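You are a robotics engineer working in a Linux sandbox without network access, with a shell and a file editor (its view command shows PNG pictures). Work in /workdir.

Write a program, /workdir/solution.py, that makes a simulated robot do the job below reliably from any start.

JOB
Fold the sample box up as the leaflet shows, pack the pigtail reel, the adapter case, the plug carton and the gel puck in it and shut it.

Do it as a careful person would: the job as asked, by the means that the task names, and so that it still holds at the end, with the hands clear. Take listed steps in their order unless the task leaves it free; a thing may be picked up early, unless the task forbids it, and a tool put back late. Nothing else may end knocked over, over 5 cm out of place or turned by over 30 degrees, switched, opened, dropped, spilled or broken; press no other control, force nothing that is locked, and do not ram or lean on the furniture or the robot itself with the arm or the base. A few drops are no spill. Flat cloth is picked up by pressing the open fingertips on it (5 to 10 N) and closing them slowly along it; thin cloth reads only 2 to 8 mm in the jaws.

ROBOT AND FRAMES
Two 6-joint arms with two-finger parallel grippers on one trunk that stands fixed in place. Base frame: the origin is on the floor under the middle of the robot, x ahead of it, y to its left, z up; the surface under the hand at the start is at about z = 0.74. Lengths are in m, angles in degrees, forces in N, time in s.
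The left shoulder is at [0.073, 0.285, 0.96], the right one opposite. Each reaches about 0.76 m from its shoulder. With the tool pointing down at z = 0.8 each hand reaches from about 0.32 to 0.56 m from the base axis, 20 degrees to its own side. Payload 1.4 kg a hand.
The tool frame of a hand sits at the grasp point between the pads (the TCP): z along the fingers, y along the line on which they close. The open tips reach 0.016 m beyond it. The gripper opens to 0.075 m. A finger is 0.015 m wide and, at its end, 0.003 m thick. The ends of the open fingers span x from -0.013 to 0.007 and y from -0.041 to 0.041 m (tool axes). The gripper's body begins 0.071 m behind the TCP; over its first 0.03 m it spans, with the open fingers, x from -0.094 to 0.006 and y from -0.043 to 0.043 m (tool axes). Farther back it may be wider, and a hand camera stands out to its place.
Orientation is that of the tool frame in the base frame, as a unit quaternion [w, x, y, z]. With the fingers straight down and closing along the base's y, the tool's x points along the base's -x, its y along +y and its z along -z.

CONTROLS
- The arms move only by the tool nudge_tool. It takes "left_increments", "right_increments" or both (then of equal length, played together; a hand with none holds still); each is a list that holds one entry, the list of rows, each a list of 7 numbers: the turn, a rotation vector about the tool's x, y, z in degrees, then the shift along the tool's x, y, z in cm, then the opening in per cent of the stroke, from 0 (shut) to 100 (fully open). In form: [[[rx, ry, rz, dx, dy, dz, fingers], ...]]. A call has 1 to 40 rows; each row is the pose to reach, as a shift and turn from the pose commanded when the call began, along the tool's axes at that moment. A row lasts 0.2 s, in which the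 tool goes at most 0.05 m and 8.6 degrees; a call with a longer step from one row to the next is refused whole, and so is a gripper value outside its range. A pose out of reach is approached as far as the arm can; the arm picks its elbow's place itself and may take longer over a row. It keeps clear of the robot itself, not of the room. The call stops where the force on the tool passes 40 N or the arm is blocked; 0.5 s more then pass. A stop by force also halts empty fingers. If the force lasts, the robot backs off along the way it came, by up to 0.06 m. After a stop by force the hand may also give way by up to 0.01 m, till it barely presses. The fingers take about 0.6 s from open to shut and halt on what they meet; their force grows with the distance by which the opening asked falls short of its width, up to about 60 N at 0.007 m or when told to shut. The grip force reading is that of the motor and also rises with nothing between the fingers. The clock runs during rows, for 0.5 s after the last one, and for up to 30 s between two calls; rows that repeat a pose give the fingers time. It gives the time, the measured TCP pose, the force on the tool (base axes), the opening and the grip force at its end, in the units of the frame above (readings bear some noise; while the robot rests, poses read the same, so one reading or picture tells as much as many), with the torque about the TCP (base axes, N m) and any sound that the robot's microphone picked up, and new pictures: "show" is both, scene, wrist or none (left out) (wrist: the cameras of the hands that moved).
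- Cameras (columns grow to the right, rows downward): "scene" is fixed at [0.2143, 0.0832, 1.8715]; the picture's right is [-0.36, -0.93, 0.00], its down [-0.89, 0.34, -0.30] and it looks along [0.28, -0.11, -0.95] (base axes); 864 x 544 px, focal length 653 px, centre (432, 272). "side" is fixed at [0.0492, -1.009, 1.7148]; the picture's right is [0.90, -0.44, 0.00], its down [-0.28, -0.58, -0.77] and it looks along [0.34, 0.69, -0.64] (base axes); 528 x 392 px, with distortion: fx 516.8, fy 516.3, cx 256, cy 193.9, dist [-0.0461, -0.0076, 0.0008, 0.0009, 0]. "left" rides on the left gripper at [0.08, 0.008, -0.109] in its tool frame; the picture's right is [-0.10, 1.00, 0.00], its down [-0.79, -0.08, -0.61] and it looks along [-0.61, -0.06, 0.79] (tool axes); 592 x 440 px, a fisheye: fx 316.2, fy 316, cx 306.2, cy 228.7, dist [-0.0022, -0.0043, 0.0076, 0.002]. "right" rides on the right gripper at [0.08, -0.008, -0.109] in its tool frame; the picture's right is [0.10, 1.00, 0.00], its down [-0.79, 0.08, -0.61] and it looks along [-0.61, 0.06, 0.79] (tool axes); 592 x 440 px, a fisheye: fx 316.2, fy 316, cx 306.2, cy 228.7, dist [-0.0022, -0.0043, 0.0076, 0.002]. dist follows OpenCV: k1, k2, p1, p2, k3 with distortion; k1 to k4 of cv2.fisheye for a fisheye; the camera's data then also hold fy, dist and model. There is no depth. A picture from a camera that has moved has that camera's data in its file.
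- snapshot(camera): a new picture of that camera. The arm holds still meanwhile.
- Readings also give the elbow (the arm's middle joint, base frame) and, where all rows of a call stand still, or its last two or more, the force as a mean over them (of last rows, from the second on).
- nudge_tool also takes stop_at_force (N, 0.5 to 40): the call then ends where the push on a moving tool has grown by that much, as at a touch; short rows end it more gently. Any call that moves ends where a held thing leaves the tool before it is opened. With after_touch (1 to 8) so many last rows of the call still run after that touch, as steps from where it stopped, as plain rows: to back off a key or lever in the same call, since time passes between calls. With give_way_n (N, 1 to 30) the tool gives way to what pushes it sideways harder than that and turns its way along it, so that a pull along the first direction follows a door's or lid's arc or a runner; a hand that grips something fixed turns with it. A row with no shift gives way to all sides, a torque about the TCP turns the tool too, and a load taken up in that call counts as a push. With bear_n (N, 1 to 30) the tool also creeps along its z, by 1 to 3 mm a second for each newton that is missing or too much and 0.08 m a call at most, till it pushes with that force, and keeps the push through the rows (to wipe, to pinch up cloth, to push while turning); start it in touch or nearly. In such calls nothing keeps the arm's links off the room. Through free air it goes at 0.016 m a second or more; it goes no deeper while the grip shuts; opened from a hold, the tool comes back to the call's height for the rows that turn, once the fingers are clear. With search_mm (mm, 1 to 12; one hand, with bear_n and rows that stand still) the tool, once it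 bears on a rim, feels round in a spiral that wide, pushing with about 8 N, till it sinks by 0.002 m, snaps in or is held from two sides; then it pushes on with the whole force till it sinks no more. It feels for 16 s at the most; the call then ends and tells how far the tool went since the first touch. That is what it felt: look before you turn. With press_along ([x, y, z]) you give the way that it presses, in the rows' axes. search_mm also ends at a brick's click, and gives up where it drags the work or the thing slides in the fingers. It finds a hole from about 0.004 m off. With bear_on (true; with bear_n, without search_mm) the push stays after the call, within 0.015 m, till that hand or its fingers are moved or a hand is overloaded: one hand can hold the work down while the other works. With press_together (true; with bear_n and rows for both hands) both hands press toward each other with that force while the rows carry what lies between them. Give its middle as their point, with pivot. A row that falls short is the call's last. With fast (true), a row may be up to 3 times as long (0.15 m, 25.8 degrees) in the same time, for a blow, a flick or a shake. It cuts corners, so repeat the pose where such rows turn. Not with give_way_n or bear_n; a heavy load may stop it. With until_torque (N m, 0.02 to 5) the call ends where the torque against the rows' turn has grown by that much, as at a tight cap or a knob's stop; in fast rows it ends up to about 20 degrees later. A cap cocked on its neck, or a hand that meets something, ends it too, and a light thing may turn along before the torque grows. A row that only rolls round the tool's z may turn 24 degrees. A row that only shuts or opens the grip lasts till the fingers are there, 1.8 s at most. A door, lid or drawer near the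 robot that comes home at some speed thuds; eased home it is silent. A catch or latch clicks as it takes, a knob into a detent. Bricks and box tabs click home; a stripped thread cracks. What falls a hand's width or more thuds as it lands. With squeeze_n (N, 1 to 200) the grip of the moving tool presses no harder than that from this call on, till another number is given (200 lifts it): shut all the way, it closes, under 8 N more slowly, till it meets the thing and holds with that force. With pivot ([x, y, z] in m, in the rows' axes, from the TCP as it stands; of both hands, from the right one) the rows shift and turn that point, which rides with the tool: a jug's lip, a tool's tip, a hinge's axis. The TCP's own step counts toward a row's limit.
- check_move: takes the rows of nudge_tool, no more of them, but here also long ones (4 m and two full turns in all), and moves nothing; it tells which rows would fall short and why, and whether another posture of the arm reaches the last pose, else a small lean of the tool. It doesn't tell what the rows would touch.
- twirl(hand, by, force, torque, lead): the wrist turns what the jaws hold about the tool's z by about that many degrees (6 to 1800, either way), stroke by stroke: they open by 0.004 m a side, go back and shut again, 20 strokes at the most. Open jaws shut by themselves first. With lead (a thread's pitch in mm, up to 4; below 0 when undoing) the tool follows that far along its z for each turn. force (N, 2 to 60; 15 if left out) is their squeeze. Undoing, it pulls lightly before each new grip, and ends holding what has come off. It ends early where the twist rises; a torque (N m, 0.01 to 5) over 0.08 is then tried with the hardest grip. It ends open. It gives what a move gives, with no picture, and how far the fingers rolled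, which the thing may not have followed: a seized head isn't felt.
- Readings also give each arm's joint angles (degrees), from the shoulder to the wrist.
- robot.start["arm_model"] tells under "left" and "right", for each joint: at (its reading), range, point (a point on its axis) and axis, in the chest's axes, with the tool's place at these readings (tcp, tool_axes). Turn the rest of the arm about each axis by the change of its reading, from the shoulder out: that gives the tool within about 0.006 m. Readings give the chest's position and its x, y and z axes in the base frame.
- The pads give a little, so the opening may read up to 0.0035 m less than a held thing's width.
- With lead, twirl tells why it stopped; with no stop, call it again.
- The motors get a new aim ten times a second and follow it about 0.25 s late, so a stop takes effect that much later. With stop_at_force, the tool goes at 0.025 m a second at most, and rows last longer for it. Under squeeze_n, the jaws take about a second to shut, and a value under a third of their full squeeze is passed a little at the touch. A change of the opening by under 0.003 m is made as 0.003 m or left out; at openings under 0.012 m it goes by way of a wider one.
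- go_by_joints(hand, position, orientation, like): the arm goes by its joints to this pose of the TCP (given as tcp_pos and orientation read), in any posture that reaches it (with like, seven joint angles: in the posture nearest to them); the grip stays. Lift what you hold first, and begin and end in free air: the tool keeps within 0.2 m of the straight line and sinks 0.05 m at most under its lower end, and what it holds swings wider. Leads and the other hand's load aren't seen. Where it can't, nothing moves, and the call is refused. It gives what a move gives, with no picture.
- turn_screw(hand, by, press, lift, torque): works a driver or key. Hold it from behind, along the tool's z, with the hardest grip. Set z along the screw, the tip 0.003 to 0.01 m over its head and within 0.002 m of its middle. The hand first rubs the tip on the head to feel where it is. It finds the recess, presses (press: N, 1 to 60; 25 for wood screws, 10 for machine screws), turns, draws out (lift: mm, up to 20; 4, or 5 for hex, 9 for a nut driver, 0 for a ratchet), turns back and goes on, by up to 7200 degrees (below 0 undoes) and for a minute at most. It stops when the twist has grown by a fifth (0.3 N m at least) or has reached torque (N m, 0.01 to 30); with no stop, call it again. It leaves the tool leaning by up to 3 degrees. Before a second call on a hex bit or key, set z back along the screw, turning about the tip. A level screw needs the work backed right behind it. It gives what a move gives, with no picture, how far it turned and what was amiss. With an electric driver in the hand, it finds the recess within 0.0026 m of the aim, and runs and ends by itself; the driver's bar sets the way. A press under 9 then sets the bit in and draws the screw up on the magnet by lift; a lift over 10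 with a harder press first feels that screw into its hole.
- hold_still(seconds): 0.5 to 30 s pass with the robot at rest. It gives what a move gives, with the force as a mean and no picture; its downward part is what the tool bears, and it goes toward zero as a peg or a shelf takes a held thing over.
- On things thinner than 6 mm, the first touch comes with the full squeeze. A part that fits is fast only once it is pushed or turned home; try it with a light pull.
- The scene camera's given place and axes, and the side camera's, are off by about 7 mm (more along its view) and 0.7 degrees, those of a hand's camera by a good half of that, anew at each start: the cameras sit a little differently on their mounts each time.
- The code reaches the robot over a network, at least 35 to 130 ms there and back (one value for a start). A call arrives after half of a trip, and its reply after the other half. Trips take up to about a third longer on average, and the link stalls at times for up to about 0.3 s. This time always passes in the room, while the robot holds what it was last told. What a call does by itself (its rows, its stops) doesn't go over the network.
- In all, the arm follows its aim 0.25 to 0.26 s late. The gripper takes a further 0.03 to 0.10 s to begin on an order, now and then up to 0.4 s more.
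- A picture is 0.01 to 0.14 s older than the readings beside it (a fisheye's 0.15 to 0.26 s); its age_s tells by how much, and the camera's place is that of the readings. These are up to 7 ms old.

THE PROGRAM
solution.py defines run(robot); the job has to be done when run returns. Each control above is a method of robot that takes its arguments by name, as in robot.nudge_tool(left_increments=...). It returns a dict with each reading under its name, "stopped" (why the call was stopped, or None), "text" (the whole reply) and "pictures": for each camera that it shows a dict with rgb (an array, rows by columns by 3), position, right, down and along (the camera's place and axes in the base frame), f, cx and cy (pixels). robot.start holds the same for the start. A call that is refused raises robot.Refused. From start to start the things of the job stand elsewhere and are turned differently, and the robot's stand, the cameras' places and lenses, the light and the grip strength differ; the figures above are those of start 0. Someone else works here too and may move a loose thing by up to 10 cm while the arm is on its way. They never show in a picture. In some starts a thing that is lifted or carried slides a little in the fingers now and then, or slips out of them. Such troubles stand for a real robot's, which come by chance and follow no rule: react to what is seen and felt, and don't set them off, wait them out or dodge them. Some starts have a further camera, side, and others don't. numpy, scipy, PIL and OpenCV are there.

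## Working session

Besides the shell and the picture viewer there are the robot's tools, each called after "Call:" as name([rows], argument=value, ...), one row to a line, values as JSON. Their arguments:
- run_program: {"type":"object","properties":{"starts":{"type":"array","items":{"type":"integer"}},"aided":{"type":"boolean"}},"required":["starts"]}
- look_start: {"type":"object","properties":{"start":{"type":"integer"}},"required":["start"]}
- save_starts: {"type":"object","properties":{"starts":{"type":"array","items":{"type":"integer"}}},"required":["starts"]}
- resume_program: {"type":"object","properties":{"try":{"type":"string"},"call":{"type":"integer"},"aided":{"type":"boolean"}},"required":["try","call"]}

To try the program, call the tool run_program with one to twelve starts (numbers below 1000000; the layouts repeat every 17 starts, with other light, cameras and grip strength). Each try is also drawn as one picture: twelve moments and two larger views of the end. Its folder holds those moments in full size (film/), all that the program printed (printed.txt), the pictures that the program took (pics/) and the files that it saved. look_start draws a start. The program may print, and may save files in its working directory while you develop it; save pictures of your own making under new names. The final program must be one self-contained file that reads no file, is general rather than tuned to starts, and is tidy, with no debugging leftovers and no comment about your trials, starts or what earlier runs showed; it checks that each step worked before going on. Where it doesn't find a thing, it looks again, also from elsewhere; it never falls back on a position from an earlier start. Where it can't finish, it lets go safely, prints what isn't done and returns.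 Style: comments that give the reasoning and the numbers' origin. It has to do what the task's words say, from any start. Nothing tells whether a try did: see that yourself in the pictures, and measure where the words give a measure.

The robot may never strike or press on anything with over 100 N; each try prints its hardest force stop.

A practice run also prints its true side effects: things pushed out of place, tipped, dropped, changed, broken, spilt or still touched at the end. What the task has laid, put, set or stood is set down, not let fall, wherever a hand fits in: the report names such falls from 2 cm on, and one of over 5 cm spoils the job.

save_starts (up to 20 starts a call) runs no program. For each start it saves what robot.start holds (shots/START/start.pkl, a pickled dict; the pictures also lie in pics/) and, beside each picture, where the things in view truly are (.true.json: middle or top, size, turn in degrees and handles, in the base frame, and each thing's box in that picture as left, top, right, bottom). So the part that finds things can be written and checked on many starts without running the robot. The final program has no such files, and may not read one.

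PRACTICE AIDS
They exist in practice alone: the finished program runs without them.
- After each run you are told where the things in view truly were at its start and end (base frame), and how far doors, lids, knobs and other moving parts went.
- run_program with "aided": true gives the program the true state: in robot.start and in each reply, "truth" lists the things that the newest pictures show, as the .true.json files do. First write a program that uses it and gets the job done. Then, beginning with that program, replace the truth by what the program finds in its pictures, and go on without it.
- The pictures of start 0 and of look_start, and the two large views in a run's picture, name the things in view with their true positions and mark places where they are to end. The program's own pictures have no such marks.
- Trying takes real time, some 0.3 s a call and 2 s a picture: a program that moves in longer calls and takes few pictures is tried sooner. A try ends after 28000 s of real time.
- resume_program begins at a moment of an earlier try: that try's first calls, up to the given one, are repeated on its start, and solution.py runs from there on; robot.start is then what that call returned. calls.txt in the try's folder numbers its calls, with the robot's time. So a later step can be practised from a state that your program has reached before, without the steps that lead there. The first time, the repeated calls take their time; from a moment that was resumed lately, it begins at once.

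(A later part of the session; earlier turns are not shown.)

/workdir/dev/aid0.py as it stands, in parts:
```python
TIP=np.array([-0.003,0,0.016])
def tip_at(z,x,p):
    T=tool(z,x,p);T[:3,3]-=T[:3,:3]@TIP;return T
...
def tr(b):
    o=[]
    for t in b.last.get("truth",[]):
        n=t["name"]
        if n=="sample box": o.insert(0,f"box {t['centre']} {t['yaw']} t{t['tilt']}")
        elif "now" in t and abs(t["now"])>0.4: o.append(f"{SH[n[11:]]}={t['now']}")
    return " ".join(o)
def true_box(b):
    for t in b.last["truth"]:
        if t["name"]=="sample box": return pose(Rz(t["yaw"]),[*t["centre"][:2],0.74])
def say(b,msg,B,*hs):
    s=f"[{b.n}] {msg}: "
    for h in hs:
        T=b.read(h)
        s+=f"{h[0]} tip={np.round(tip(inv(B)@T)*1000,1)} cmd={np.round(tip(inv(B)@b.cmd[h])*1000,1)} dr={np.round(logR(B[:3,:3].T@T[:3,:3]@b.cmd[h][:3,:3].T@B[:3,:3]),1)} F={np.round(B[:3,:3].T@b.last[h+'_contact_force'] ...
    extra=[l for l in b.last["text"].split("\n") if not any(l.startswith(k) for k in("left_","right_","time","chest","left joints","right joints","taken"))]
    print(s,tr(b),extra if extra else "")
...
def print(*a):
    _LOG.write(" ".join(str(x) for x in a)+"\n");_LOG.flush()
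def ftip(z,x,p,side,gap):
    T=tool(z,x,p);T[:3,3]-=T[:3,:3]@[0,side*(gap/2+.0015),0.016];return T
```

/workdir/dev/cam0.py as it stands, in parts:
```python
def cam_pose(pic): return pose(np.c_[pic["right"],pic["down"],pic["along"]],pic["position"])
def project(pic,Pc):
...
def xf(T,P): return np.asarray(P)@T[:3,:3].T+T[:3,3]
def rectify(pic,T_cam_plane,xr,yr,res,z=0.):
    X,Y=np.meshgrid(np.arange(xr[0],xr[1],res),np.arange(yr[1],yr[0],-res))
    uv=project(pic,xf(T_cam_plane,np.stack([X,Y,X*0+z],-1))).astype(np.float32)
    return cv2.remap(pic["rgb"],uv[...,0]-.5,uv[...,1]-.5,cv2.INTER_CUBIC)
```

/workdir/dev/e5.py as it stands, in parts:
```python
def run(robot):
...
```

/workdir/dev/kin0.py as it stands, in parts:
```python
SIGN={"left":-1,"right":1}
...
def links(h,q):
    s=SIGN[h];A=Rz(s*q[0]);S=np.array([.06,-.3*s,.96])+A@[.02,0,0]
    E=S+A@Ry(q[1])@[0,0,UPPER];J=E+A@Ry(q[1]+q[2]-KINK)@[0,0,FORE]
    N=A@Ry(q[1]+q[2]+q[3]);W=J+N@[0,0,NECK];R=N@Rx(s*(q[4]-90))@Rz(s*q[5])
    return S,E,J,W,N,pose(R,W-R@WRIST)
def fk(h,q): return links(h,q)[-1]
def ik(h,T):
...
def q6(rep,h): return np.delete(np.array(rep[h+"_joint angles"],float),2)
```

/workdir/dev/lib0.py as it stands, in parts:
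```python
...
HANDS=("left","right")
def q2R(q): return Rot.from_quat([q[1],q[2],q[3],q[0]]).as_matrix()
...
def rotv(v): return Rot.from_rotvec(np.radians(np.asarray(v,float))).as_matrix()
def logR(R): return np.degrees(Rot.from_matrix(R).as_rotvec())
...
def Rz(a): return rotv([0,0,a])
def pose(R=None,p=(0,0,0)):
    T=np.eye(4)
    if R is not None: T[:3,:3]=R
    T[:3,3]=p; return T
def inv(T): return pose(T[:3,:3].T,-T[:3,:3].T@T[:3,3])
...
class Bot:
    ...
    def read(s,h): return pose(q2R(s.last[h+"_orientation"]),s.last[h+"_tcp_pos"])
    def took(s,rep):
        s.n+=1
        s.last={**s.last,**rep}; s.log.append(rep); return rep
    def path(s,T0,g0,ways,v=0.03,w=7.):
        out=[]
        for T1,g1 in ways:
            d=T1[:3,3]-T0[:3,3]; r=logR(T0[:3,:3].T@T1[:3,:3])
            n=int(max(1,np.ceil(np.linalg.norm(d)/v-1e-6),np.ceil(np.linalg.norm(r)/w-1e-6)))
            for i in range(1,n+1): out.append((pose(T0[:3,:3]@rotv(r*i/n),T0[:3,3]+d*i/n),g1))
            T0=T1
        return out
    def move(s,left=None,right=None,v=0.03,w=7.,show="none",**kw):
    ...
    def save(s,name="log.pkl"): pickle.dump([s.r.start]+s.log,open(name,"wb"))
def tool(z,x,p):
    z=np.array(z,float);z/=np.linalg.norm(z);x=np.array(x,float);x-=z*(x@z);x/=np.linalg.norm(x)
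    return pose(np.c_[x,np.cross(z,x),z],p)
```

```bash
cd /workdir && cat > dev/box0.py <<'E'
CARD=0.003
def _mirror(poly): return [(-x,y) for x,y in poly][::-1]
def _sym(half): return list(half)+_mirror(half)
SHAPE=dict(side=136.7,ear_in=93.2,fe=-130.5,fe_c=-113,fe_x=127,be=124,be_c=107,be_x=127,fw=91.5,iw=88.5,iw_end=-169.5,tab=-172.6,tab0=33,tab1=67,
  bw=91.5,lid=87,w0=124,w1x=100,w1y=131,w2x=112,w2y=145,w3y=163,wx=122,w4y=243,w5y=258,fl0=84,fl1=72,fl=300.5,s0=33,s1=69,sy0=-72.5,sy1=-67.5)
def make_panels(S):
    g=type("g",(),S)
    side=[(91.5,-73.2),(g.side,-73.2),(g.side,73.2),(91.5,73.2)]
    fe=[(g.ear_in,g.fe),(g.fe_x,g.fe),(g.side,g.fe_c),(g.side,-73.2),(g.ear_in,-73.2)]
    be=[(g.ear_in,73.2),(g.side,73.2),(g.side,g.be_c),(g.be_x,g.be),(g.ear_in,g.be)]
    wing=[(87,g.w0),(g.w1x,g.w1y),(g.w2x,g.w2y),(g.wx,g.w3y),(g.wx,g.w4y),(87,g.w5y)]
    P={"base":(None,None,None,_sym([(91.5,-76.5),(91.5,76.5)]))}
    for n,s in (("r",1),("l",-1)):
        f=(lambda p:p) if s>0 else _mirror
        P[n+"s"]=("base",(91.5*s,0),(0,-s),f(side))
        P[n+"fe"]=(n+"s",(0,-73.2),(-1,0),f(fe))
        P[n+"be"]=(n+"s",(0,73.2),(1,0),f(be))
    P["fw"]=("base",(0,-76.5),(-1,0),_sym([(g.fw,-121.7),(g.fw,-76.5)]))
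    P["wt"]=("fw",(0,-121.7),(-1,0),_sym([(g.iw,-128.4),(g.iw,-121.7)]))
    P["iw"]=("wt",(0,-128.4),(-1,0),_sym([(g.tab0-1.5,g.iw_end),(g.tab0,g.tab),(g.tab1,g.tab),(g.tab1+1.5,g.iw_end),(g.iw,g.iw_end),(g.iw,-128.4)]))
    P["bw"]=("base",(0,76.5),(1,0),_sym([(g.bw,76.5),(g.bw,121.3)]))
    P["lid"]=("bw",(0,121.3),(1,0),_sym([(87,121.3),(87,264.5)]))
    P["rw"]=("lid",(87,0),(0,-1),wing);P["lw"]=("lid",(-87,0),(0,1),_mirror(wing))
    P["flap"]=("lid",(0,264.5),(1,0),_sym([(g.fl0,264.5),(g.fl1,g.fl)]))
    P={n:(p,None if p is None else np.array([*v,1.5])/1000,None if p is None else np.array([*a,0.]),np.array(poly)/1000) for n,(p,v,a,poly) in P.items()}
    slot=[(g.s0,g.sy0),(g.s0,g.sy1),(g.s1,g.sy1),(g.s1,g.sy0)]
    return P,[np.array(slot)/1000,np.array(_mirror(slot))/1000]
PANELS,SLOTS=make_panels(SHAPE)
def frames(ang):
    F={}
    for n,(par,piv,ax,_) in PANELS.items():
        if par is None: F[n]=np.eye(4);continue
        R=rotv(ax*ang.get(n,0.));F[n]=F[par]@pose(R,piv-R@piv)
    return F
def in_poly(poly,p):
    a=poly[None];b=np.roll(poly,-1,0)[None];x=p[:,None,0];y=p[:,None,1]
    c=(a[...,1]>y)!=(b[...,1]>y)
    c&=x<a[...,0]+(y-a[...,1])*(b[...,0]-a[...,0])/(b[...,1]-a[...,1]+1e-15)
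    return c.sum(1)%2==1
def rim_samples(step=0.005,counts=None):
    out=[];cn=[]
    for k,(n,poly) in enumerate([(n,v[3]) for n,v in PANELS.items()]+[("base",s) for s in SLOTS]):
        for a,b in zip(poly,np.roll(poly,-1,0)):
            L=np.linalg.norm(b-a);t=(b-a)/L
            m=int(round(L/step)) if counts is None else counts[len(cn)];cn.append(m)
            for i in range(m):
                p=a+(b-a)*(i+.5)/m;out.append((list(PANELS).index(n),*p,t[1],-t[0]))
    o=np.array(out);return o[:,0].astype(int),o[:,1:3],o[:,3:5],cn
RIM=rim_samples()
def hits(F,eye,dirs):
    """distance along each ray to the nearest panel, and which"""
    best=np.full(len(dirs),np.inf);who=np.full(len(dirs),-1)
    for k,(n,T) in enumerate(F.items()):
        o=T[:3,:3].T@(eye-T[:3,3]);d=dirs@T[:3,:3]
        for z in (0,CARD):
            t=(z-o[2])/np.where(abs(d[:,2])<1e-9,1e-9,d[:,2]);p=o[:2]+t[:,None]*d[:,:2]
            ok=(t>0)&(t<best)&in_poly(PANELS[n][3],p)
            if n=="base":
                for s in SLOTS: ok&=~in_poly(s,p)
            best[ok]=t[ok];who[ok]=k
    return best,who
def place(F,idx,P):
    M=np.array(list(F.values()))[idx];return np.einsum("nij,nj->ni",M[:,:3,:3],P)+M[:,:3,3]
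def outline(pic,C,ang,rim=None):
    """C: camera in box frame. Rim points seen against the background: panel, point in panel, pixel, outward normal"""
    idx,p,nrm,_=rim or RIM;F=frames(ang);eye=C[:3,3];Ci=inv(C);n=len(idx)
    P=np.c_[p,np.full(n,CARD/2)];X=place(F,idx,P)
    R=np.array(list(F.values()))[idx][:,:3,:3];out=np.einsum("nij,nj->ni",R[:,:,:2],nrm);up=R[:,:,2];tan=np.cross(up,out)
    view=X-eye;dist=np.linalg.norm(view,axis=1);view/=dist[:,None]
    facing=(out*view).sum(1)<0
    P[:,2]-=np.where(facing,0,np.sign((up*view).sum(1))*CARD/2);X=place(F,idx,P)
    side=np.cross(view,tan);side/=np.linalg.norm(side,axis=1)[:,None]+1e-9;side*=np.sign((side*out).sum(1))[:,None]
    uv=project(pic,xf(Ci,X));tn=project(pic,xf(Ci,X+.001*tan))-uv;nn=np.c_[tn[:,1],-tn[:,0]];nn/=np.linalg.norm(nn,axis=1)[:,None]+1e-9
    nn*=np.sign(((project(pic,xf(Ci,X+.001*side))-uv)*nn).sum(1))[:,None]
    h,w=pic["rgb"].shape[:2]
    ok=(uv[:,0]>4)&(uv[:,0]<w-4)&(uv[:,1]>4)&(uv[:,1]<h-4)&(xf(Ci,X)[:,2]>0.01)
    k=np.flatnonzero(ok);Y=X[k]+side[k]*np.maximum(.0022,2.5*dist[k]/pic["f"])[:,None]
    k=k[hits(F,eye,Y-eye)[1]<0]
    return idx[k],P[k],uv[k],nn[k],k
def tone(pic):
    if "tone" not in pic:
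        a=pic["rgb"].astype(np.float32);pic["tone"]=np.dstack([a[...,0]-a[...,2],a.sum(2)+30])
    return pic["tone"]
def find_edges(pic,uv,nn,reach):
    s=np.arange(-reach-4,reach+4.01,.5);q=(uv[:,None]+nn[:,None]*s[None,:,None]-.5).astype(np.float32)
    t=cv2.remap(tone(pic),q[...,0],q[...,1],cv2.INTER_LINEAR,borderValue=(0,1));v=t[...,0];c=v/t[...,1]
    m=len(s)-16;i=np.arange(m)+8
    cin=np.max([c[:,i-k] for k in (4,6,8)],0);cout=np.min([c[:,i+k] for k in (3,5,7)],0)
    step=c[:,i-3]-c[:,i+3]+c[:,i-1]-c[:,i+1]
    score=np.where((cin>.09)&(cout<-.05),step*(1-.5*(s[i]/reach)**2),0)
    j=i[score.argmax(1)];good=score.max(1)>.12
    w=v[np.arange(len(v))[:,None],j[:,None]+np.arange(-6,7)];g=np.maximum(w[:,:-1]-w[:,1:],0)**2
    return s[j]+(g*(np.arange(12)-5.5)*.5).sum(1)/(g.sum(1)+1e-9),good
def nudge(C,x): return C@pose(rotv(x[:3]),x[3:6]/1000)
def track(pic,C,ang,free=(),reaches=(30,20,12,6,3,3),sig=(3.,10.),sa=20.):
    C0=C;x=np.zeros(6+len(free));a0=np.array([ang.get(n,0.) for n in free]);W=1/np.r_[[sig[0]]*3,[sig[1]]*3,[sa]*len(free)]
    st=lambda x:(nudge(C0,x),{**ang,**dict(zip(free,a0+x[6:]))})
    for reach in reaches:
        C,A=st(x);idx,P,uv,nn,k=outline(pic,C,A)
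        if len(idx)<10: return C,A,0,0,99
        off,good=find_edges(pic,uv,nn,reach);tot=len(idx)
        idx,P,nn,tg=idx[good],P[good],nn[good],(uv+nn*off[:,None])[good]
        if len(idx)<10: return C,A,0,tot,99
        def res(x):
            C,A=st(x);return ((project(pic,xf(inv(C),place(frames(A),idx,P)))-tg)*nn).sum(1)
        r=res(x);J=np.array([(res(x+e*.01)-r)/.01 for e in np.eye(len(x))]).T;d=np.zeros(len(x))
        for sc in np.geomspace(reach/2,max(.6,reach/8),5):
            w=1/(1+((r+J@d)/sc)**2)/max(1.,sc)**2
            d=-np.linalg.solve(J.T@(J*w[:,None])+np.diag(W**2),J.T@(w*r)+W**2*x)
        x=x+d
    r=res(x);C,A=st(x)
    return C,A,int((abs(r)<1.5).sum()),tot,float(np.median(abs(r)))
def draw(pic,C,ang,scale=1):
    im=cv2.resize(pic["rgb"],None,fx=scale,fy=scale,interpolation=cv2.INTER_CUBIC);idx,p,_,_=RIM
    X=place(frames(ang),idx,np.c_[p,np.full(len(p),CARD/2)]);Xc=xf(inv(C),X)
    for u in project(pic,Xc)[Xc[:,2]>0]: cv2.circle(im,tuple(int(v) for v in np.clip(u*scale,-9,9999)),1,(255,0,0),-1)
    return im
E
cat > ld.py <<'E'
import glob,sys
for f in ('lib0','kin0','cam0','box0'): exec(open(f'/workdir/dev/{f}.py').read())
from PIL import Image
def load(n=None):
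    d=sorted(glob.glob('/workdir/runs/*'))[-1] if n is None else glob.glob(f'/workdir/runs/{n:03d}_*')[0]
    return pickle.load(open(d+'/log.pkl','rb'))
def show(ims,cols=3,out='/workdir/pics/m.png'):
    h=max(i.shape[0] for i in ims);w=max(i.shape[1] for i in ims);W=np.zeros((h*((len(ims)+cols-1)//cols),w*cols,3),np.uint8)
    for j,i in enumerate(ims): W[j//cols*h:j//cols*h+i.shape[0],j%cols*w:j%cols*w+i.shape[1]]=i
    Image.fromarray(W).save(out)
E
cat > t3.py <<'E'
exec(open('ld.py').read())
L=load(7);B=pose(Rz(-89.4),[0.405,-0.031,0.74]);out=[];t=time.time()
for i,r in enumerate(L):
    for h in HANDS:
        pic=r['pictures'].get(h) if 'pictures' in r else None
        if pic is None: continue
        C0=inv(B)@cam_pose(pic);C,A,n,tot,med=track(pic,C0,{},reaches=(40,30,20,12,6,3,3))
        out.append((i,h,C,n,tot,med))
        if i%8==0: print(i,h,n,tot,round(med,2),np.round((C[:3,3]-C0[:3,3])*1000,1),np.round(logR(C[:3,:3]@C0[:3,:3].T),1))
print(time.time()-t,len(out),sorted(round(o[3]/max(o[4],1),2) for o in out)[:20])
pickle.dump(out,open('t3.pkl','wb'))
show([draw(L[i]['pictures'][h],C,{}) for i,h,C,*_ in out[5::17]])
E
python3 t3.py
```

```text
0 left 252 338 0.28 [-6.5  6.4 -9. ] [ 0.6 -0.6 -2.3]
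0 right 178 254 0.3 [-2.7  7.4 -7.3] [-1.1  3.2 -3.3]
8 left 218 281 0.22 [-17.7   4.2  -4.1] [-0.2 -0.7 -6.1]
16 left 249 316 0.3 [8.8 8.4 4.5] [-1.   4.2 -2.2]
24 left 200 326 0.38 [-7.9 13.2 -6.7] [ 0.8 -0.7 -1.2]
32 left 243 326 0.27 [13.8 -2.1 -3.7] [ 2.5 -0.1  2.3]
40 left 167 190 0.21 [-17.4   2.3 -12.4] [-1.9  0.2 -5.1]
48 left 154 158 0.25 [-1.1  1.9 -3.2] [2.2 0.2 0.6]
56 right 165 233 0.26 [ 0.1 -3.3 -2.7] [-4.4  0.1 -2.1]
64 right 127 143 0.21 [ -7.   10.1 -11.7] [-3.1  0.4 -4.3]
72 right 201 278 0.27 [ 5.4  0.9 -8.3] [-3.7  1.  -2.4]
80 right 238 310 0.6 [ 4.3  0.5 -4.4] [-3.6 -0.8 -2.2]
88 right 152 195 0.28 [-16.8  -2.8   4.6] [-2.  -2.3 -3.2]
96 right 208 229 0.34 [ 9.  -1.1 -5.9] [-4.3 -0.9 -3.4]
5.364113807678223 98 [0.44, 0.53, 0.59, 0.61, 0.61, 0.61, 0.61, 0.61, 0.61, 0.62, 0.62, 0.62, 0.63, 0.64, 0.65, 0.66, 0.66, 0.66, 0.67, 0.67]
```

View /workdir/pics/m.png

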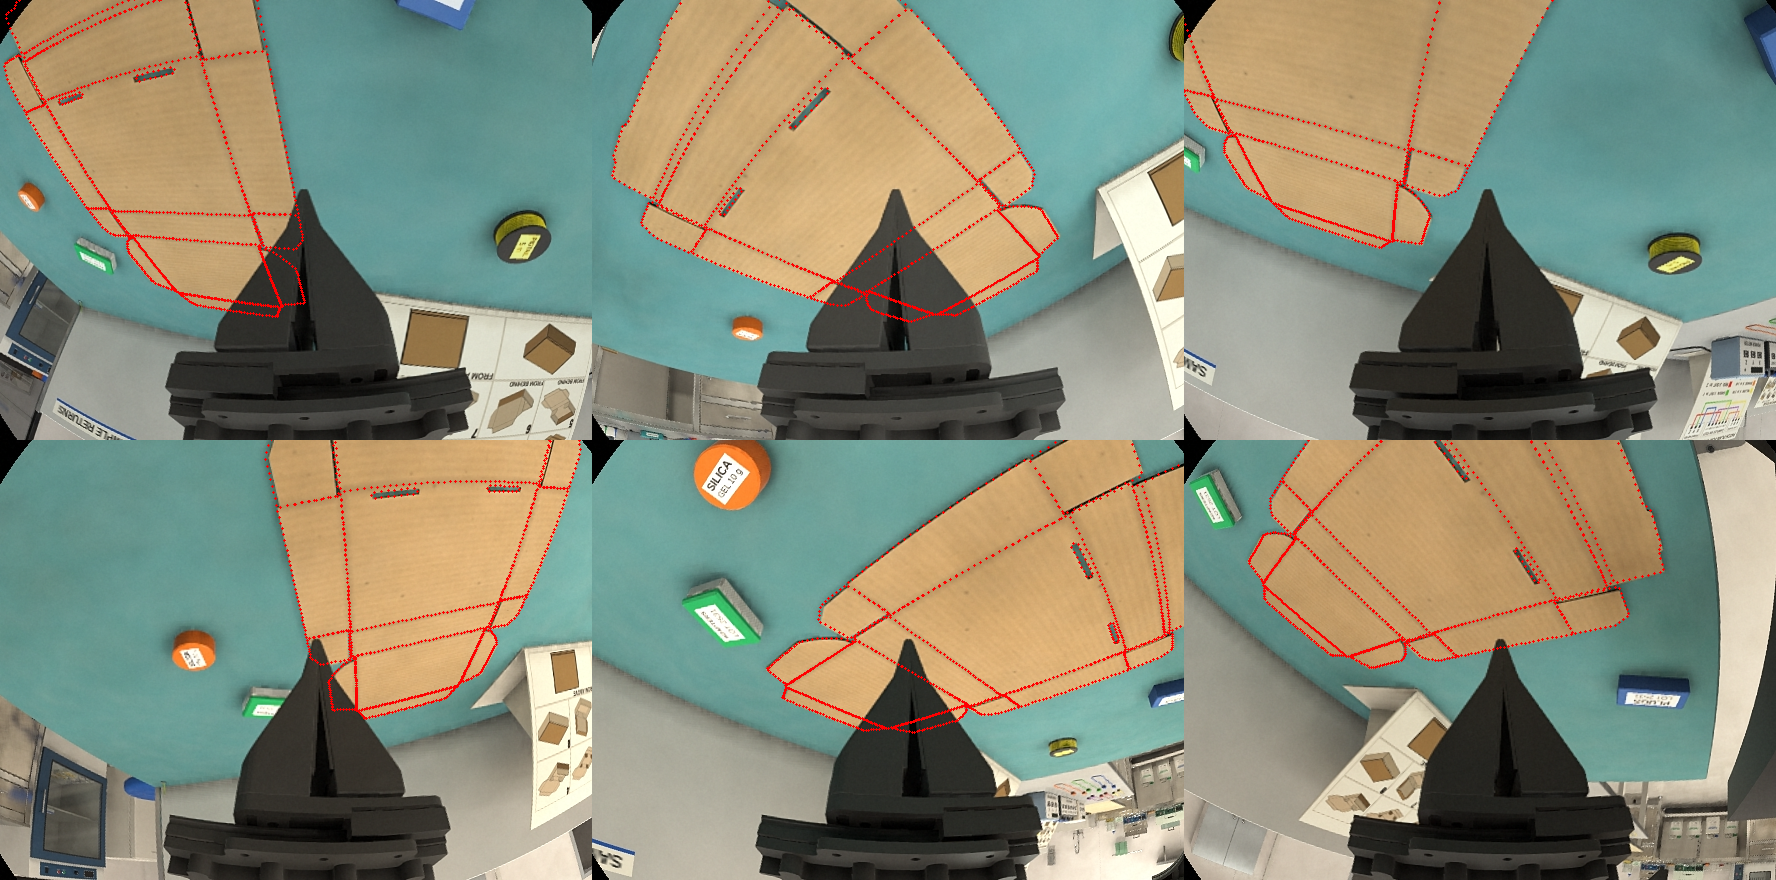

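```bash
cd /workdir && cat > t4.py <<'E'
exec(open('ld.py').read())
L=load(7);out=pickle.load(open('t3.pkl','rb'))
xr,yr,res=(-.145,.145),(-.18,.31),.0003
acc=0;W=0
X,Y=np.meshgrid(np.arange(xr[0],xr[1],res),np.arange(yr[1],yr[0],-res))
for i,h,C,n,tot,med in out:
    if n<150 or med>.4: continue
    pic=L[i]['pictures'][h];im=rectify(pic,inv(C),xr,yr,res,z=.003).astype(np.float32)
    d=np.sqrt((X-C[0,3])**2+(Y-C[1,3])**2+C[2,3]**2)
    ok=cv2.erode((cv2.blur(im.sum(2),(21,21))>270).astype(np.uint8),np.ones((31,31)))
    w=ok*(C[2,3]/d)**4/d**4;acc=acc+im*w[...,None];W=W+w
im=(acc/(W[...,None]+1e-9)).clip(0,255).astype(np.uint8)
im=((im.astype(int)+im[:,::-1])//2).astype(np.uint8)[:,im.shape[1]//2:].copy()
for poly in [v[3] for v in PANELS.values()]+SLOTS:
    cv2.polylines(im,[np.int32(np.c_[poly[:,0]/res,(yr[1]-poly[:,1])/res]*16)],True,(255,0,0),1,cv2.LINE_AA,4)
n=im.shape[0]//2
show([im[:n],im[n:2*n]],2)
E
python3 t4.py
```

```text
(no output)
```

View /workdir/pics/m.png

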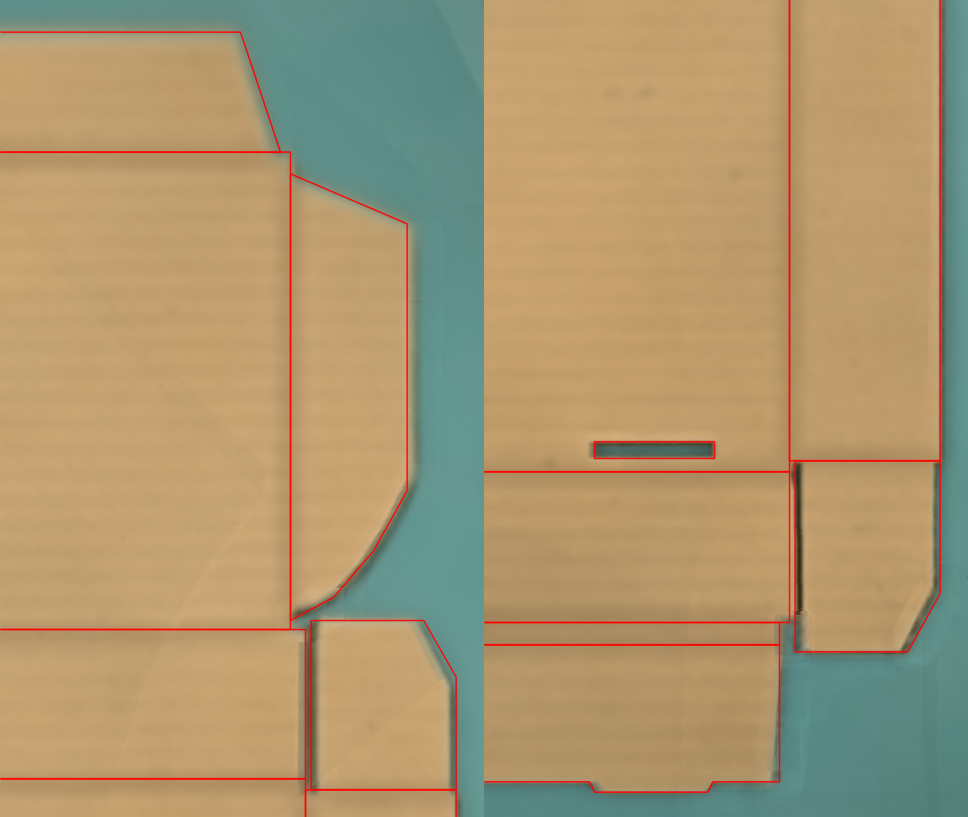

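```bash
cd /workdir && python3 - <<'E'
s=open('dev/box0.py').read()
s=s.replace("SHAPE=dict(side=136.7,ear_in=93.2,","SHAPE=dict(side=136.5,ear=135.2,iw2=87,lid2=87,ear_in=94.5,").replace("fw=91.5,","fw=93,").replace("bw=91.5,","bw=90,")
s=s.replace("(g.side,g.fe_c),(g.side,-73.2),(g.ear_in,-73.2)","(g.ear,g.fe_c),(g.ear,-73.2),(g.ear_in,-73.2)").replace("(g.side,73.2),(g.side,g.be_c)","(g.ear,73.2),(g.ear,g.be_c)").replace("(g.iw,g.iw_end),","(g.iw2,g.iw_end),")
open('dev/box0.py','w').write(s)
E
cat > t5.py <<'E'
exec(open('ld.py').read())
L=load(7);out=pickle.load(open('t3.pkl','rb'))
out=[o for o in out if o[3]>150]
keys=[k for k in SHAPE if k not in('side','lid','lid2','w1x','w2x')]
for it in range(5):
    PANELS,SLOTS=make_panels(SHAPE);RIM=rim_samples(.003)
    base=RIM[1].copy();dP=[]
    for k in keys:
        PANELS,SLOTS=make_panels({**SHAPE,k:SHAPE[k]+.1});dP.append((rim_samples(counts=RIM[3])[1]-base)/.1)
    PANELS,SLOTS=make_panels(SHAPE)
    H=np.eye(len(keys))*1.;g=np.zeros(len(keys));new=[];meds=[]
    for i,h,C,*_ in out:
        pic=L[i]['pictures'][h];C,A,n,tot,med=track(pic,C,{},reaches=(4,3),sig=(30,100));new.append((i,h,C,n,tot,med));meds.append(med)
        idx,P,uv,nn,k=outline(pic,C,{});off,good=find_edges(pic,uv,nn,4)
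        f=lambda C,P:((project(pic,xf(inv(C),P))-uv)*nn).sum(1)-off
        r=f(C,P);Jc=np.array([(f(nudge(C,e*.01),P)-r)/.01 for e in np.eye(6)]).T
        Js=np.array([(f(C,P+np.c_[d[k],0*k]*.1)-r)/.1 for d in dP]).T
        w=np.sqrt(good/(1+r**2));Jc*=w[:,None];Js*=w[:,None];r=r*w
        Q=np.linalg.qr(Jc)[0];Js-=Q@(Q.T@Js);H+=Js.T@Js;g+=Js.T@r
    a=np.zeros(len(keys));a[keys.index('sy0')]=a[keys.index('sy1')]=.5;H+=1e5*np.outer(a,a);g+=1e5*a*((SHAPE['sy0']+SHAPE['sy1'])/2+69.8)
    d=-np.linalg.solve(H,g);out=new
    for k,x in zip(keys,d): SHAPE[k]=round(float(SHAPE[k]+x),1)
    print(np.mean(meds))
print(SHAPE);pickle.dump(out,open('t3.pkl','wb'))
import re
s=open('dev/box0.py').read();a=s.index('SHAPE=');b=s.index('def make_panels');open('dev/box0.py','w').write(s[:a]+f"SHAPE={SHAPE}\n"+s[b:])
E
python3 t5.py
cat > t6.py <<'E'
exec(open('ld.py').read())
from scipy.optimize import least_squares
L=load(7);out=pickle.load(open('t3.pkl','rb'));B=pose(Rz(-89.4),[0.405,-0.031,0.74])
for h in HANDS:
    O=[o for o in out if o[1]==h and o[0]>0]
    M=inv(pose(q2R(L[1][h+'_orientation']),L[1][h+'_tcp_pos']))
    D=[]
    for i,_,C,*_ in O:
        r=L[i];T=pose(q2R(r[h+'_orientation']),r[h+'_tcp_pos']);mount=inv(T)@cam_pose(r['pictures'][h]);q=ik(h,T)[0]
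        q=q6(r,h);D.append((i,q,B@C,mount,q-q6(L[i-1],h),ik(h,r['cmd'][h])[0]-q))
    def dq(x):
        return np.array([ik(h,C@inv(nudge(m,x)))[0]-q for i,q,C,m,*_ in D])
    def res(x):
        return np.concatenate([np.r_[(lambda E:(logR(E[:3,:3])*3,E[:3,3]*1000))(inv(C@inv(nudge(m,x[:6])))@fk(h,q+x[6:]))] for i,q,C,m,*_ in D]+[x[:3]*10,x[3:6]/3])
    s=least_squares(res,np.zeros(12));print(h,s.x.round(2),'rms',res(s.x)[:-6].reshape(-1,6).std(0)/[3,3,3,1,1,1])
    E=dq(s.x[:6])-s.x[6:]
    for d,e in list(zip(D,E))[:20]: print(d[0],np.round(d[1]),'moved',np.round(d[4]),'err',np.round(e,1))
E
python3 t6.py
```

```text
0.2866370701420596
0.09219610081731519
0.07689482619137371
0.07471559456001298
0.07483397345145607
{'side': 136.5, 'ear': 134.6, 'iw2': 85.8, 'lid2': 87, 'ear_in': 94.9, 'fe': -131.7, 'fe_c': -111.9, 'fe_x': 124.6, 'be': 125.7, 'be_c': 105.5, 'be_x': 124.5, 'fw': 93.0, 'iw': 88.6, 'iw_end': -171.2, 'tab': -174.1, 'tab0': 34.5, 'tab1': 66.1, 'bw': 91.4, 'lid': 87, 'w0': 127.2, 'w1x': 100, 'w1y': 132.8, 'w2x': 112, 'w2y': 146.4, 'w3y': 168.4, 'wx': 123.9, 'w4y': 243.5, 'w5y': 258.2, 'fl0': 82.5, 'fl1': 70.2, 'fl': 301.3, 's0': 32.2, 's1': 68.7, 'sy0': -72.1, 'sy1': -67.5}
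left [ 0.16  0.24  0.19 -1.16 -0.63  4.96 -0.19 -0.    0.39 -0.97 -0.16 -2.59] rms [1.4304 1.4138 2.0469 5.7661 4.9799 4.0283]
2 [19. 57. 53. 66. 70. -2.] moved [ 30.  63. -64.  -4. -21.   8.] err [-0.8 -4.7  6.5 -2.4  1.7  0.6]
3 [ 54.  20. 115.  22.  86.  -9.] moved [ 35. -38.  62. -45.  16.  -8.] err [-2.3  1.5 -2.2  2.6 -1.3  0.7]
4 [ 22.  20. 114.  31.  84.  23.] moved [-33.   1.  -0.   9.  -1.  33.] err [ 2.1 -1.3  1.1 -1.1  0.5 -1.9]
5 [ 21.  20. 114.  32.  84.  26.] moved [-1.  0. -0.  1. -0.  2.] err [ 0.8 -0.3  0.1  0.   0.6 -0. ]
6 [ 22.  21. 114.  32.  84.  26.] moved [ 2.  1.  0.  0. -1.  1.] err [-1.1 -1.   0.1  0.   0.9  0.2]
7 [ 22.  21. 114.  32.  84.  26.] moved [-1.  0.  0.  1.  0.  0.] err [ 0.7 -0.2  0.  -0.1  0.3  0.3]
8 [ 54.  23.  97.  57. 110.  94.] moved [ 32.   2. -17.  25.  26.  68.] err [-1.4 -1.5  2.5 -3.8 -0.7 -5.6]
9 [ 49.  23. 107.  25. 119.  17.] moved [ -5.  -0.  10. -32.  10. -78.] err [ 0.7  0.2 -0.2  1.7  0.5  3.6]
14 [ 53.  12. 113.  30.  87. -18.] moved [ 28. -33.  49. -46. -16. -73.] err [-0.4  0.9 -0.8  1.1  1.7  2.7]
15 [ 54.  41.  84.  46.  97. -12.] moved [  1.  29. -29.  15.  10.   5.] err [ 0.  -1.   1.1 -2.7 -1.  -0.6]
16 [ 46.   5. 150. -14.  97. -14.] moved [ -8. -36.  66. -60.  -0.  -2.] err [ 1.6  1.9 -4.6  7.   1.2  0.7]
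17 [ 46.   3. 150. -20.  95. -15.] moved [ 0. -2.  0. -5. -1. -0.] err [ 0.4  0.9 -0.2  0.7  0.8 -0. ]
18 [ 45.   3. 150. -20.  96. -15.] moved [-1.  0.  0.  0.  0. -0.] err [ 1.6  0.1 -0.3  0.2  0.5  0.1]
19 [ 47.   3. 151. -20.  96. -15.] moved [ 1.  0.  1.  0.  0. -0.] err [-0.   0.2 -0.6  0.3  0.5  0.1]
20 [ 27.  12. 118.  44.  55. -63.] moved [-19.   9. -33.  64. -40. -48.] err [ 1.6 -1.8  2.7 -6.6  2.2  6.1]
21 [ 40.  18. 121.   4.  75.  -9.] moved [ 13.   6.   4. -40.  20.  54.] err [-0.8 -0.8 -0.3  2.5 -2.6 -4.1]
22 [ 44.  34.  93.  46. 103.  11.] moved [  5.  16. -28.  42.  28.  20.] err [-0.1 -1.6  1.9 -4.5 -1.8 -1.9]
23 [ 44.  34.  92.  48. 104.  12.] moved [-0.  0. -1.  2.  1.  1.] err [ 0.5  0.2 -0.2  0.2  0.4  0.3]
24 [ 46.  34.  92.  49. 104.  13.] moved [2. 0. 0. 0. 0. 1.] err [-1.2 -0.3 -0.2 -0.3  0.1 -0.1]
25 [ 46.  35.  92.  49. 104.  13.] moved [-0.  0. -1.  0.  0. -1.] err [0.4 0.3 0.3 0.2 0.5 1.1]
right [ 0.13  0.13  0.11 -5.12 -5.22  4.1  -1.64  1.31 -1.62  3.15 -0.66  2.1 ] rms [1.7557 1.1294 2.0733 5.5991 6.4436 3.625 ]
51 [ 34. -11. 135.  40. 106.  -8.] moved [ 47.  -5.  17. -29.  16.   5.] err [-3.2 -1.1  0.2  1.3 -2.5 -0.9]
53 [ 29.  19. 112.  33.  99.  35.] moved [ 10. -16.  15.  -7.   1.  56.] err [-1.   1.3 -0.9  0.6 -1.  -5.3]
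54 [ 30.  19. 113.  32. 100.  38.] moved [ 2. -0.  1. -2.  0.  3.] err [-0.7  0.1 -0.6  0.4 -0.2 -0.3]
55 [ 30.  18. 113.  32. 100.  38.] moved [-0. -0.  0.  0.  0.  0.] err [ 0.4  0.2 -0.2 -0.7 -0.4 -0.2]
56 [ 28.  18. 113.  32. 101.  37.] moved [-2. -1. -0. -0.  1. -0.] err [ 1.3  0.6 -0.1  0.7 -0.9  0.2]
57 [ 20.  -0. 131.  27.  87.  32.] moved [ -8. -18.  18.  -5. -14.  -6.] err [ 2.   3.6 -3.5  0.7  3.8  1.5]
58 [  5.  28. 101.  37.  50. -49.] moved [-16.  28. -30.  11. -37. -80.] err [ 0.7 -1.3  1.5 -2.   0.9  5.8]
59 [ 38.  17. 116.  26. 117.  52.] moved [ 33. -10.  15. -12.  67. 101.] err [-1.4 -1.8  2.1 -4.7 -3.3 -6.5]
60 [ 37.  18. 116.  29. 119.  55.] moved [-0.  1. -1.  3.  2.  3.] err [ 0.3 -0.5  0.4 -1.2 -0.3 -0.5]
61 [ 37.  18. 115.  29. 119.  55.] moved [ 0.  0. -0.  0.  0. -0.] err [ 0.2  0.1  0.  -0.5 -0.3 -0.4]
62 [ 38.  18. 115.  29. 120.  55.] moved [ 1.  0. -0.  0.  1.  0.] err [-0.8  0.1  0.3 -0.9 -0.9 -0.9]
69 [ 31.  14. 145. -14.  78.  24.] moved [  4. -13.  34. -45. -34. -24.] err [-0.9 -0.2 -1.4  4.3  2.5  0.9]
70 [ 42.  28. 121. -12. 111.  58.] moved [ 11.  14. -24.   2.  33.  34.] err [-0.7 -1.5  2.9 -2.1 -3.9 -3.8]
71 [ 23.  20. 116.  19.  86. -18.] moved [-19.  -9.  -5.  31. -25. -76.] err [ 1.1  0.4  0.6 -2.6  0.5  5.2]
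72 [ 22.  20. 115.  21.  85. -21.] moved [-1.  0. -0.  2. -1. -3.] err [ 0.4  0.1 -0.  -0.1 -0.7 -0.1]
73 [ 22.  20. 115.  21.  85. -21.] moved [ 0.  0.  0.  1.  0. -1.] err [ 0.   0.  -0.1 -0.1 -0.7 -0.2]
74 [ 22.  20. 114.  22.  85. -21.] moved [-0. -0. -2.  0.  0. -0.] err [ 0.5  0.1  1.2 -0.2 -0.8 -0.2]
75 [ 36.  45.  77.  35.  89. -14.] moved [ 14.  25. -37.  13.   3.   7.] err [-1.5 -3.   4.4 -2.1 -0.8 -1.3]
76 [ 54.  43.  83.  63. 116.  28.] moved [18. -2.  7. 28. 27. 42.] err [-1.6 -0.3  0.4 -4.9 -1.1 -5.3]
77 [ 32.  26.  99.  50.  72. -16.] moved [-22. -17.  16. -13. -44. -43.] err [ 1.3  0.2 -0.5  0.1  4.1  3.2]
```

```bash
cd /workdir && cat >> dev/kin0.py <<'E'
def jac(h,q,point=(0,0,0)):
    """m per rad of a point given in the tool frame, and the joints' axes"""
    s=SIGN[h];S,E,J,W,N,T=links(h,q);n=N[:,1];p=xf(T,point)
    ax=np.array([[0,0,s],n,n,n,s*N[:,0],s*T[:3,2]]);at=np.array([[.06,-.3*s,0],S,E,J,W,W])
    return np.vstack([np.cross(ax,p-at).T,ax.T])
E
cat > t2.py <<'E'
exec(open('ld.py').read());exec(open('dev/aid0.py').read())
import builtins
rows=[]
for n,e in ((3,'e2'),(4,'e3'),(5,'e4')):
    L=load(n)
    class R:
        start=L[0];k=0
        def nx(s,**a): s.k+=1;return L[s.k]
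        nudge_tool=snapshot=hold_still=nx
    exec(open(f'dev/{e}.py').read());Bot.save=lambda s:None;run(R())
    for r in L[1:]:
        if 'cmd' not in r: continue
        for h in HANDS:
            F=np.r_[r[h+'_contact_force'],r[h+'_wrist_torque']]
            if np.linalg.norm(F[:3])>5:
                q=q6(r,h);rows.append((np.radians(ik(h,r['cmd'][h])[0]-q),-jac(h,q).T@F))
print=builtins.print
E=np.array([r[0] for r in rows]);T=np.array([r[1] for r in rows])
for j in range(6):
    k=(E[:,j]@T[:,j])/(E[:,j]@E[:,j]);print(j+1,round(k,1),np.std(T[:,j]-k*E[:,j]).round(2),np.abs(T[:,j]).max().round(2))
for e,t in rows[-60::4]: print(np.round(np.degrees(e),1),np.round(t,2))
E
python3 t2.py
```

```text
1 68.8 0.33 4.48
2 65.8 0.85 6.86
3 63.6 0.34 2.2
4 11.0 0.23 1.63
5 12.9 0.17 2.05
6 7.8 0.06 0.62
[ 0.9  1.4 -0.3 -1.1 -2.4  1.2] [ 0.69  1.33  0.19 -0.5  -0.24  0.13]
[ 0.7  3.6  0.9 -2.7  2.5  0.1] [ 1.14  4.03  1.22 -0.52  0.64 -0.09]
[ 0.8  3.5  0.9 -2.6  2.7  0.1] [ 1.34  3.74  0.91 -0.65  0.54  0.  ]
[ 0.8  3.5  0.9 -2.5  2.8  0. ] [ 1.51  3.59  1.08 -0.47  0.44 -0.06]
[ 0.8  3.4  1.  -2.5  2.9  0. ] [ 1.35  4.3   1.44 -0.41  0.63 -0.06]
[ 0.8  3.4  1.  -2.4  3.   0. ] [ 0.7   3.98  1.4  -0.32  0.77 -0.12]
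[ 2.7 -0.9  1.  -0.3 -2.9  1.6] [ 2.85  1.15  0.61 -0.01 -0.67  0.26]
[ 2.1 -2.   0.4  1.3 -4.4  1.5] [ 2.31 -0.38  0.3   0.44 -1.07  0.34]
[ 1.8  1.6 -1.1 -1.2 -3.   1.9] [ 1.47  0.1  -0.76 -0.71 -0.72  0.29]
[ 1.1  3.3  1.1 -2.3  3.1 -0.1] [ 0.97  4.33  1.53 -0.34  0.78 -0.14]
[ 1.5  5.3  1.3 -6.2  3.   0.6] [ 1.73  5.84  1.32 -1.31  0.68 -0.01]
[ 2.9  2.5 -1.1 -3.9 -4.9  2.5] [ 3.43  1.56 -0.67 -1.28 -1.19  0.36]
[ 1.6  5.1  1.4 -6.1  3.5  0.4] [ 1.55  6.21  1.95 -0.92  0.81 -0.09]
[ 1.6  5.1  1.4 -6.1  3.6  0.4] [ 1.9   6.86  2.2  -0.98  0.83 -0.1 ]
[ 1.6  5.   1.5 -6.   3.8  0.4] [ 1.75  6.24  1.91 -0.96  0.76 -0.06]
```

```bash
cd /workdir && cat >> dev/kin0.py <<'E'
KP=np.array([80,80,80,10,10,10.])
STICK=np.array([.4,1.15,1.15,.9,.8,.6])
class Way:
    def __init__(s,T,grip=None,push=(0,0,0),v=.02,w=6.,wait=0): s.T,s.grip,s.push,s.v,s.w,s.wait=T,grip,np.array(push,float),v,w,wait
class Bot2(Bot):
    def __init__(s,robot):
        super().__init__(robot)
        s.aim=dict(s.cmd);s.push={h:np.zeros(3) for h in HANDS};s.lead={h:np.zeros(6) for h in HANDS}
    def rows(s,h,ways):
        T0,g,f0=s.aim[h],s.grip[h],s.push[h];q0=ik(h,T0)[0];lead=s.lead[h];out=[]
        for W in ways:
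            g=g if W.grip is None else W.grip
            P=s.path(T0,g,[(W.T,g)],W.v,W.w);n=max(len(P),int(np.ceil(np.linalg.norm(W.push-f0)/4)))
            if n>len(P):
                d=W.T[:3,3]-T0[:3,3];r=logR(T0[:3,:3].T@W.T[:3,:3]);P=[(pose(T0[:3,:3]@rotv(r*i/n),T0[:3,3]+d*i/n),g) for i in range(1,n+1)]
            for i,(T,_) in enumerate(P):
                f=f0+(W.push-f0)*(i+1)/n;q,m=ik(h,T)
                if m<0: print("UNREACHABLE",h,q,m)
                lead=np.clip(lead+(q-q0)*4,-STICK,STICK);q0=q
                out.append((fk(h,q+lead+np.degrees(jac(h,q,TIP)[:3].T@f/KP)),g))
            out+=[out[-1]]*W.wait
            T0,f0=W.T,W.push
        s.aim[h],s.push[h],s.lead[h]=T0,f0,lead
        return out
    def go(s,left=None,right=None,show="none",**kw):
        a={h:s.rows(h,w if isinstance(w,list) else [w]) for h,w in (("left",left),("right",right)) if w is not None}
        return s.move(v=.049,w=8.5,show=show,**a,**kw)
E
cat > dev/e6.py <<'E'
def run(robot):
    b=Bot2(robot); B=true_box(b); Rb=B[:3,:3]
    Lz,Lx=[-.4,0,-1],[0,-1,0]
    b.go(right=Way(B@tip_at(Lz,Lx,[.02,0,.04]),0),left=Way(B@tip_at([1,0,-1],[0,-1,0],[-.16,0,.06]),30))
    b.go(right=[Way(B@tip_at(Lz,Lx,[.02,0,.003]),v=.01),Way(B@tip_at(Lz,Lx,[.02,0,.003]),push=(0,0,-15))],show="wrist"); say(b,f"R",B,"right"); B=true_box(b)
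    for tilt,P0,up in ((25,6,2),(25,9,3),(40,9,3),(10,9,3)):
        z=[np.sin(np.radians(tilt)),0,-np.cos(np.radians(tilt))];x=[0,-1,0]
        gap=.045;g=gap/.075*100
        side=-1 if tool(z,x,[0,0,0])[2,1]>0 else 1
        P=lambda X,Z,f=(0,0),**k:Way(B@ftip(z,x,[-X,0,Z],side,gap),g,Rb@[f[0],0,f[1]],**k)
        def rep(m):
            T=inv(B)@b.read("left");p=xf(T,[0,side*(gap/2+.0015),.016])
            print(f"[{b.n}] tilt {tilt} push {P0} {m} tip={np.round(p*1000,1)} F={np.round(B[:3,:3].T@b.last['left_contact_force'],1)}",tr(b))
        b.go(left=P(.155,.02))
        b.go(left=[P(.155,0,(0,-2),v=.005),P(.136,0,(2,-2),v=.005),P(.136,0,(P0,-1))],show="wrist");rep("in")
        arc=[P(.0915+.045*np.cos(a),.045*np.sin(a),(P0*np.cos(a)+up*np.sin(a),-P0*np.sin(a)+up*np.cos(a))) for a in np.radians([4,8,14,20])]
        b.go(left=arc,show="wrist");rep(f"up")
        b.took(robot.snapshot(camera="right"))
        if any(t["name"]=="sample box left side" and t["now"]>12 for t in b.last["truth"]): break
        b.go(left=P(.16,.03),show="wrist");rep("back")
    b.save()
E
./mk e6
```

```text
(no output)
```

Call:
run_program(starts=[8], aided=true)

```text
start 8: the program ran to its end; ended at 33 s after 22 calls; force stops 0; side effects: wb box is still touched; picture: runs/008_start8/film.png
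truly, at the start (base frame, m): sample box middle [0.405, -0.031, 0.741], turned -89.0 degrees; pigtail reel middle [0.48, 0.312, 0.75], turned 4.0 degrees; sample box inside top [0.406, -0.031, 0.743], turned -89.0 degrees; adapter case middle [0.579, -0.227, 0.75], turned -121.0 degrees; plug carton middle [0.269, 0.209, 0.749], turned -17.0 degrees; gel puck middle [0.45, -0.275, 0.749], turned 174.0 degrees; sample box left front ear middle [0.302, 0.082, 0.741], turned to -0.0 degrees (shut 90.0, open 0.0); sample box left side middle [0.403, 0.083, 0.741], turned to 0.0 degrees (shut 90.0, open 0.0); sample box front wall middle [0.305, -0.032, 0.741], turned to -0.0 degrees (shut 90.0, open 0.0); sample box wall top middle [0.279, -0.032, 0.741], turned to -0.0 degrees (shut 90.0, open 0.0); sample box inner wall middle [0.254, -0.032, 0.741], turned to 0.0 degrees (shut 90.0, open 0.0); sample box left back ear middle [0.502, 0.084, 0.741], turned to 0.0 degrees (shut 90.0, open 0.0); sample box back wall middle [0.504, -0.03, 0.741], turned to -0.0 degrees (shut 90.0, open 0.0); sample box right front ear middle [0.304, -0.146, 0.741], turned to -0.0 degrees (shut 90.0, open 0.0); sample box left lid wing middle [0.6, 0.076, 0.741], turned to 0.0 degrees (shut 90.0, open 0.0); sample box right side middle [0.406, -0.145, 0.741], turned to 0.0 degrees (shut 90.0, open 0.0)
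truly, at the end (base frame, m): sample box middle [0.405, -0.031, 0.741], turned -89.0 degrees; pigtail reel middle [0.48, 0.312, 0.75], turned 4.0 degrees; sample box inside top [0.406, -0.031, 0.743], turned -89.0 degrees; adapter case middle [0.579, -0.227, 0.75], turned -121.0 degrees; plug carton middle [0.269, 0.209, 0.749], turned -17.0 degrees; gel puck middle [0.45, -0.275, 0.749], turned 174.0 degrees; sample box left side middle [0.403, 0.083, 0.741], turned to -0.0 degrees (shut 90.0, open 0.0); sample box right side middle [0.406, -0.145, 0.742], turned to 0.0 degrees (shut 90.0, open 0.0); sample box front wall middle [0.305, -0.032, 0.742], turned to 0.0 degrees (shut 90.0, open 0.0); sample box left front ear middle [0.302, 0.082, 0.742], turned to 0.0 degrees (shut 90.0, open 0.0); sample box back wall middle [0.504, -0.03, 0.741], turned to 0.0 degrees (shut 90.0, open 0.0); sample box left back ear middle [0.502, 0.084, 0.742], turned to 0.0 degrees (shut 90.0, open 0.0); sample box right front ear middle [0.304, -0.146, 0.742], turned to 0.0 degrees (shut 90.0, open 0.0); sample box wall top middle [0.279, -0.032, 0.742], turned to -0.0 degrees (shut 90.0, open 0.0); sample box right back ear middle [0.504, -0.144, 0.742], turned to 0.0 degrees (shut 90.0, open 0.0); sample box inner wall middle [0.254, -0.032, 0.742], turned to -0.0 degrees (shut 90.0, open 0.0)
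truly, parts that move: sample box left front ear turns from 90 (shut) to 0 (open) degrees: -0 at the start, -0 to -0 on the way, 0 at the end; sample box left side turns from 90 (shut) to 0 (open) degrees: 0 at the start, 0 to 7.3 on the way, -0 at the end; sample box front wall turns from 90 (shut) to 0 (open) degrees: -0 at the start, -0 to -0 on the way, 0 at the end; sample box wall top turns from 90 (shut) to 0 (open) degrees: -0 at the start, -0 to -0 on the way, -0 at the end; sample box inner wall turns from 90 (shut) to 0 (open) degrees: 0 at the start, 0 to 0 on the way, -0 at the end; sample box left back ear turns from 90 (shut) to 0 (open) degrees: 0 at the start, 0 to 0 on the way, 0 at the end; sample box back wall turns from 90 (shut) to 0 (open) degrees: -0 at the start, -0 to -0 on the way, 0 at the end; sample box right front ear turns from 90 (shut) to 0 (open) degrees: -0 at the start, -0 to -0 on the way, 0 at the end
```

```bash
cd /workdir; ./lg
```

```text
[2] R: r tip=[22.  -6.9 -0.2] cmd=[ 51.9 -34.1 -50.3] dr=[ 3.8  7.7 -0.3] F=[ 1.1  0.8 16.5]  box [0.405, -0.031, 0.741] -89.0 t0 
[4] tilt 25 push 6 in tip=[-133.4    3.9    1.5] F=[-5.6 -0.7  1.5] box [0.405, -0.031, 0.741] -89.0 t0
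[5] tilt 25 push 6 up tip=[-109.8    2.2   20.8] F=[-0.5  0.8  0.1] box [0.405, -0.031, 0.741] -89.0 t0
[7] tilt 25 push 6 back tip=[-157.1   -3.1   26.3] F=[ 0.6  2.  -0.3] box [0.405, -0.031, 0.741] -89.0 t0
[9] tilt 25 push 9 in tip=[-132.4    3.6    1.6] F=[-7.8 -1.6  3.2] box [0.405, -0.031, 0.741] -89.0 t0
[10] tilt 25 push 9 up tip=[-94.5   2.8  29.5] F=[ 0.   0.2 -1.7] box [0.405, -0.031, 0.741] -89.0 t0 ls=1.1
[12] tilt 25 push 9 back tip=[-158.4   -6.5   30.5] F=[0.5 1.2 0.2] box [0.405, -0.031, 0.741] -89.0 t0 ls=1.1
[14] tilt 40 push 9 in tip=[-132.7    2.4    2.4] F=[-7.7  0.2  2.3] box [0.405, -0.031, 0.741] -89.0 t0 ls=0.7
[15] tilt 40 push 9 up tip=[-102.9   -3.    27.7] F=[-0.4 -0.4 -1.1] box [0.405, -0.031, 0.741] -89.0 t0
[17] tilt 40 push 9 back tip=[-152.1    2.7   32.1] F=[-0.2  1.9 -1.2] box [0.405, -0.031, 0.741] -89.0 t0
[19] tilt 10 push 9 in tip=[-132.1   -3.3    0.9] F=[-7.1 -1.   1.3] box [0.405, -0.031, 0.741] -89.0 t0
[20] tilt 10 push 9 up tip=[-131.    -2.8    8.2] F=[-7.8 -1.5 -2.1] box [0.405, -0.031, 0.741] -89.0 t0 ls=7.3
[22] tilt 10 push 9 back tip=[-160.4   -3.5   25.8] F=[-0.6  0.9 -1.4] box [0.405, -0.031, 0.741] -89.0 t0
```

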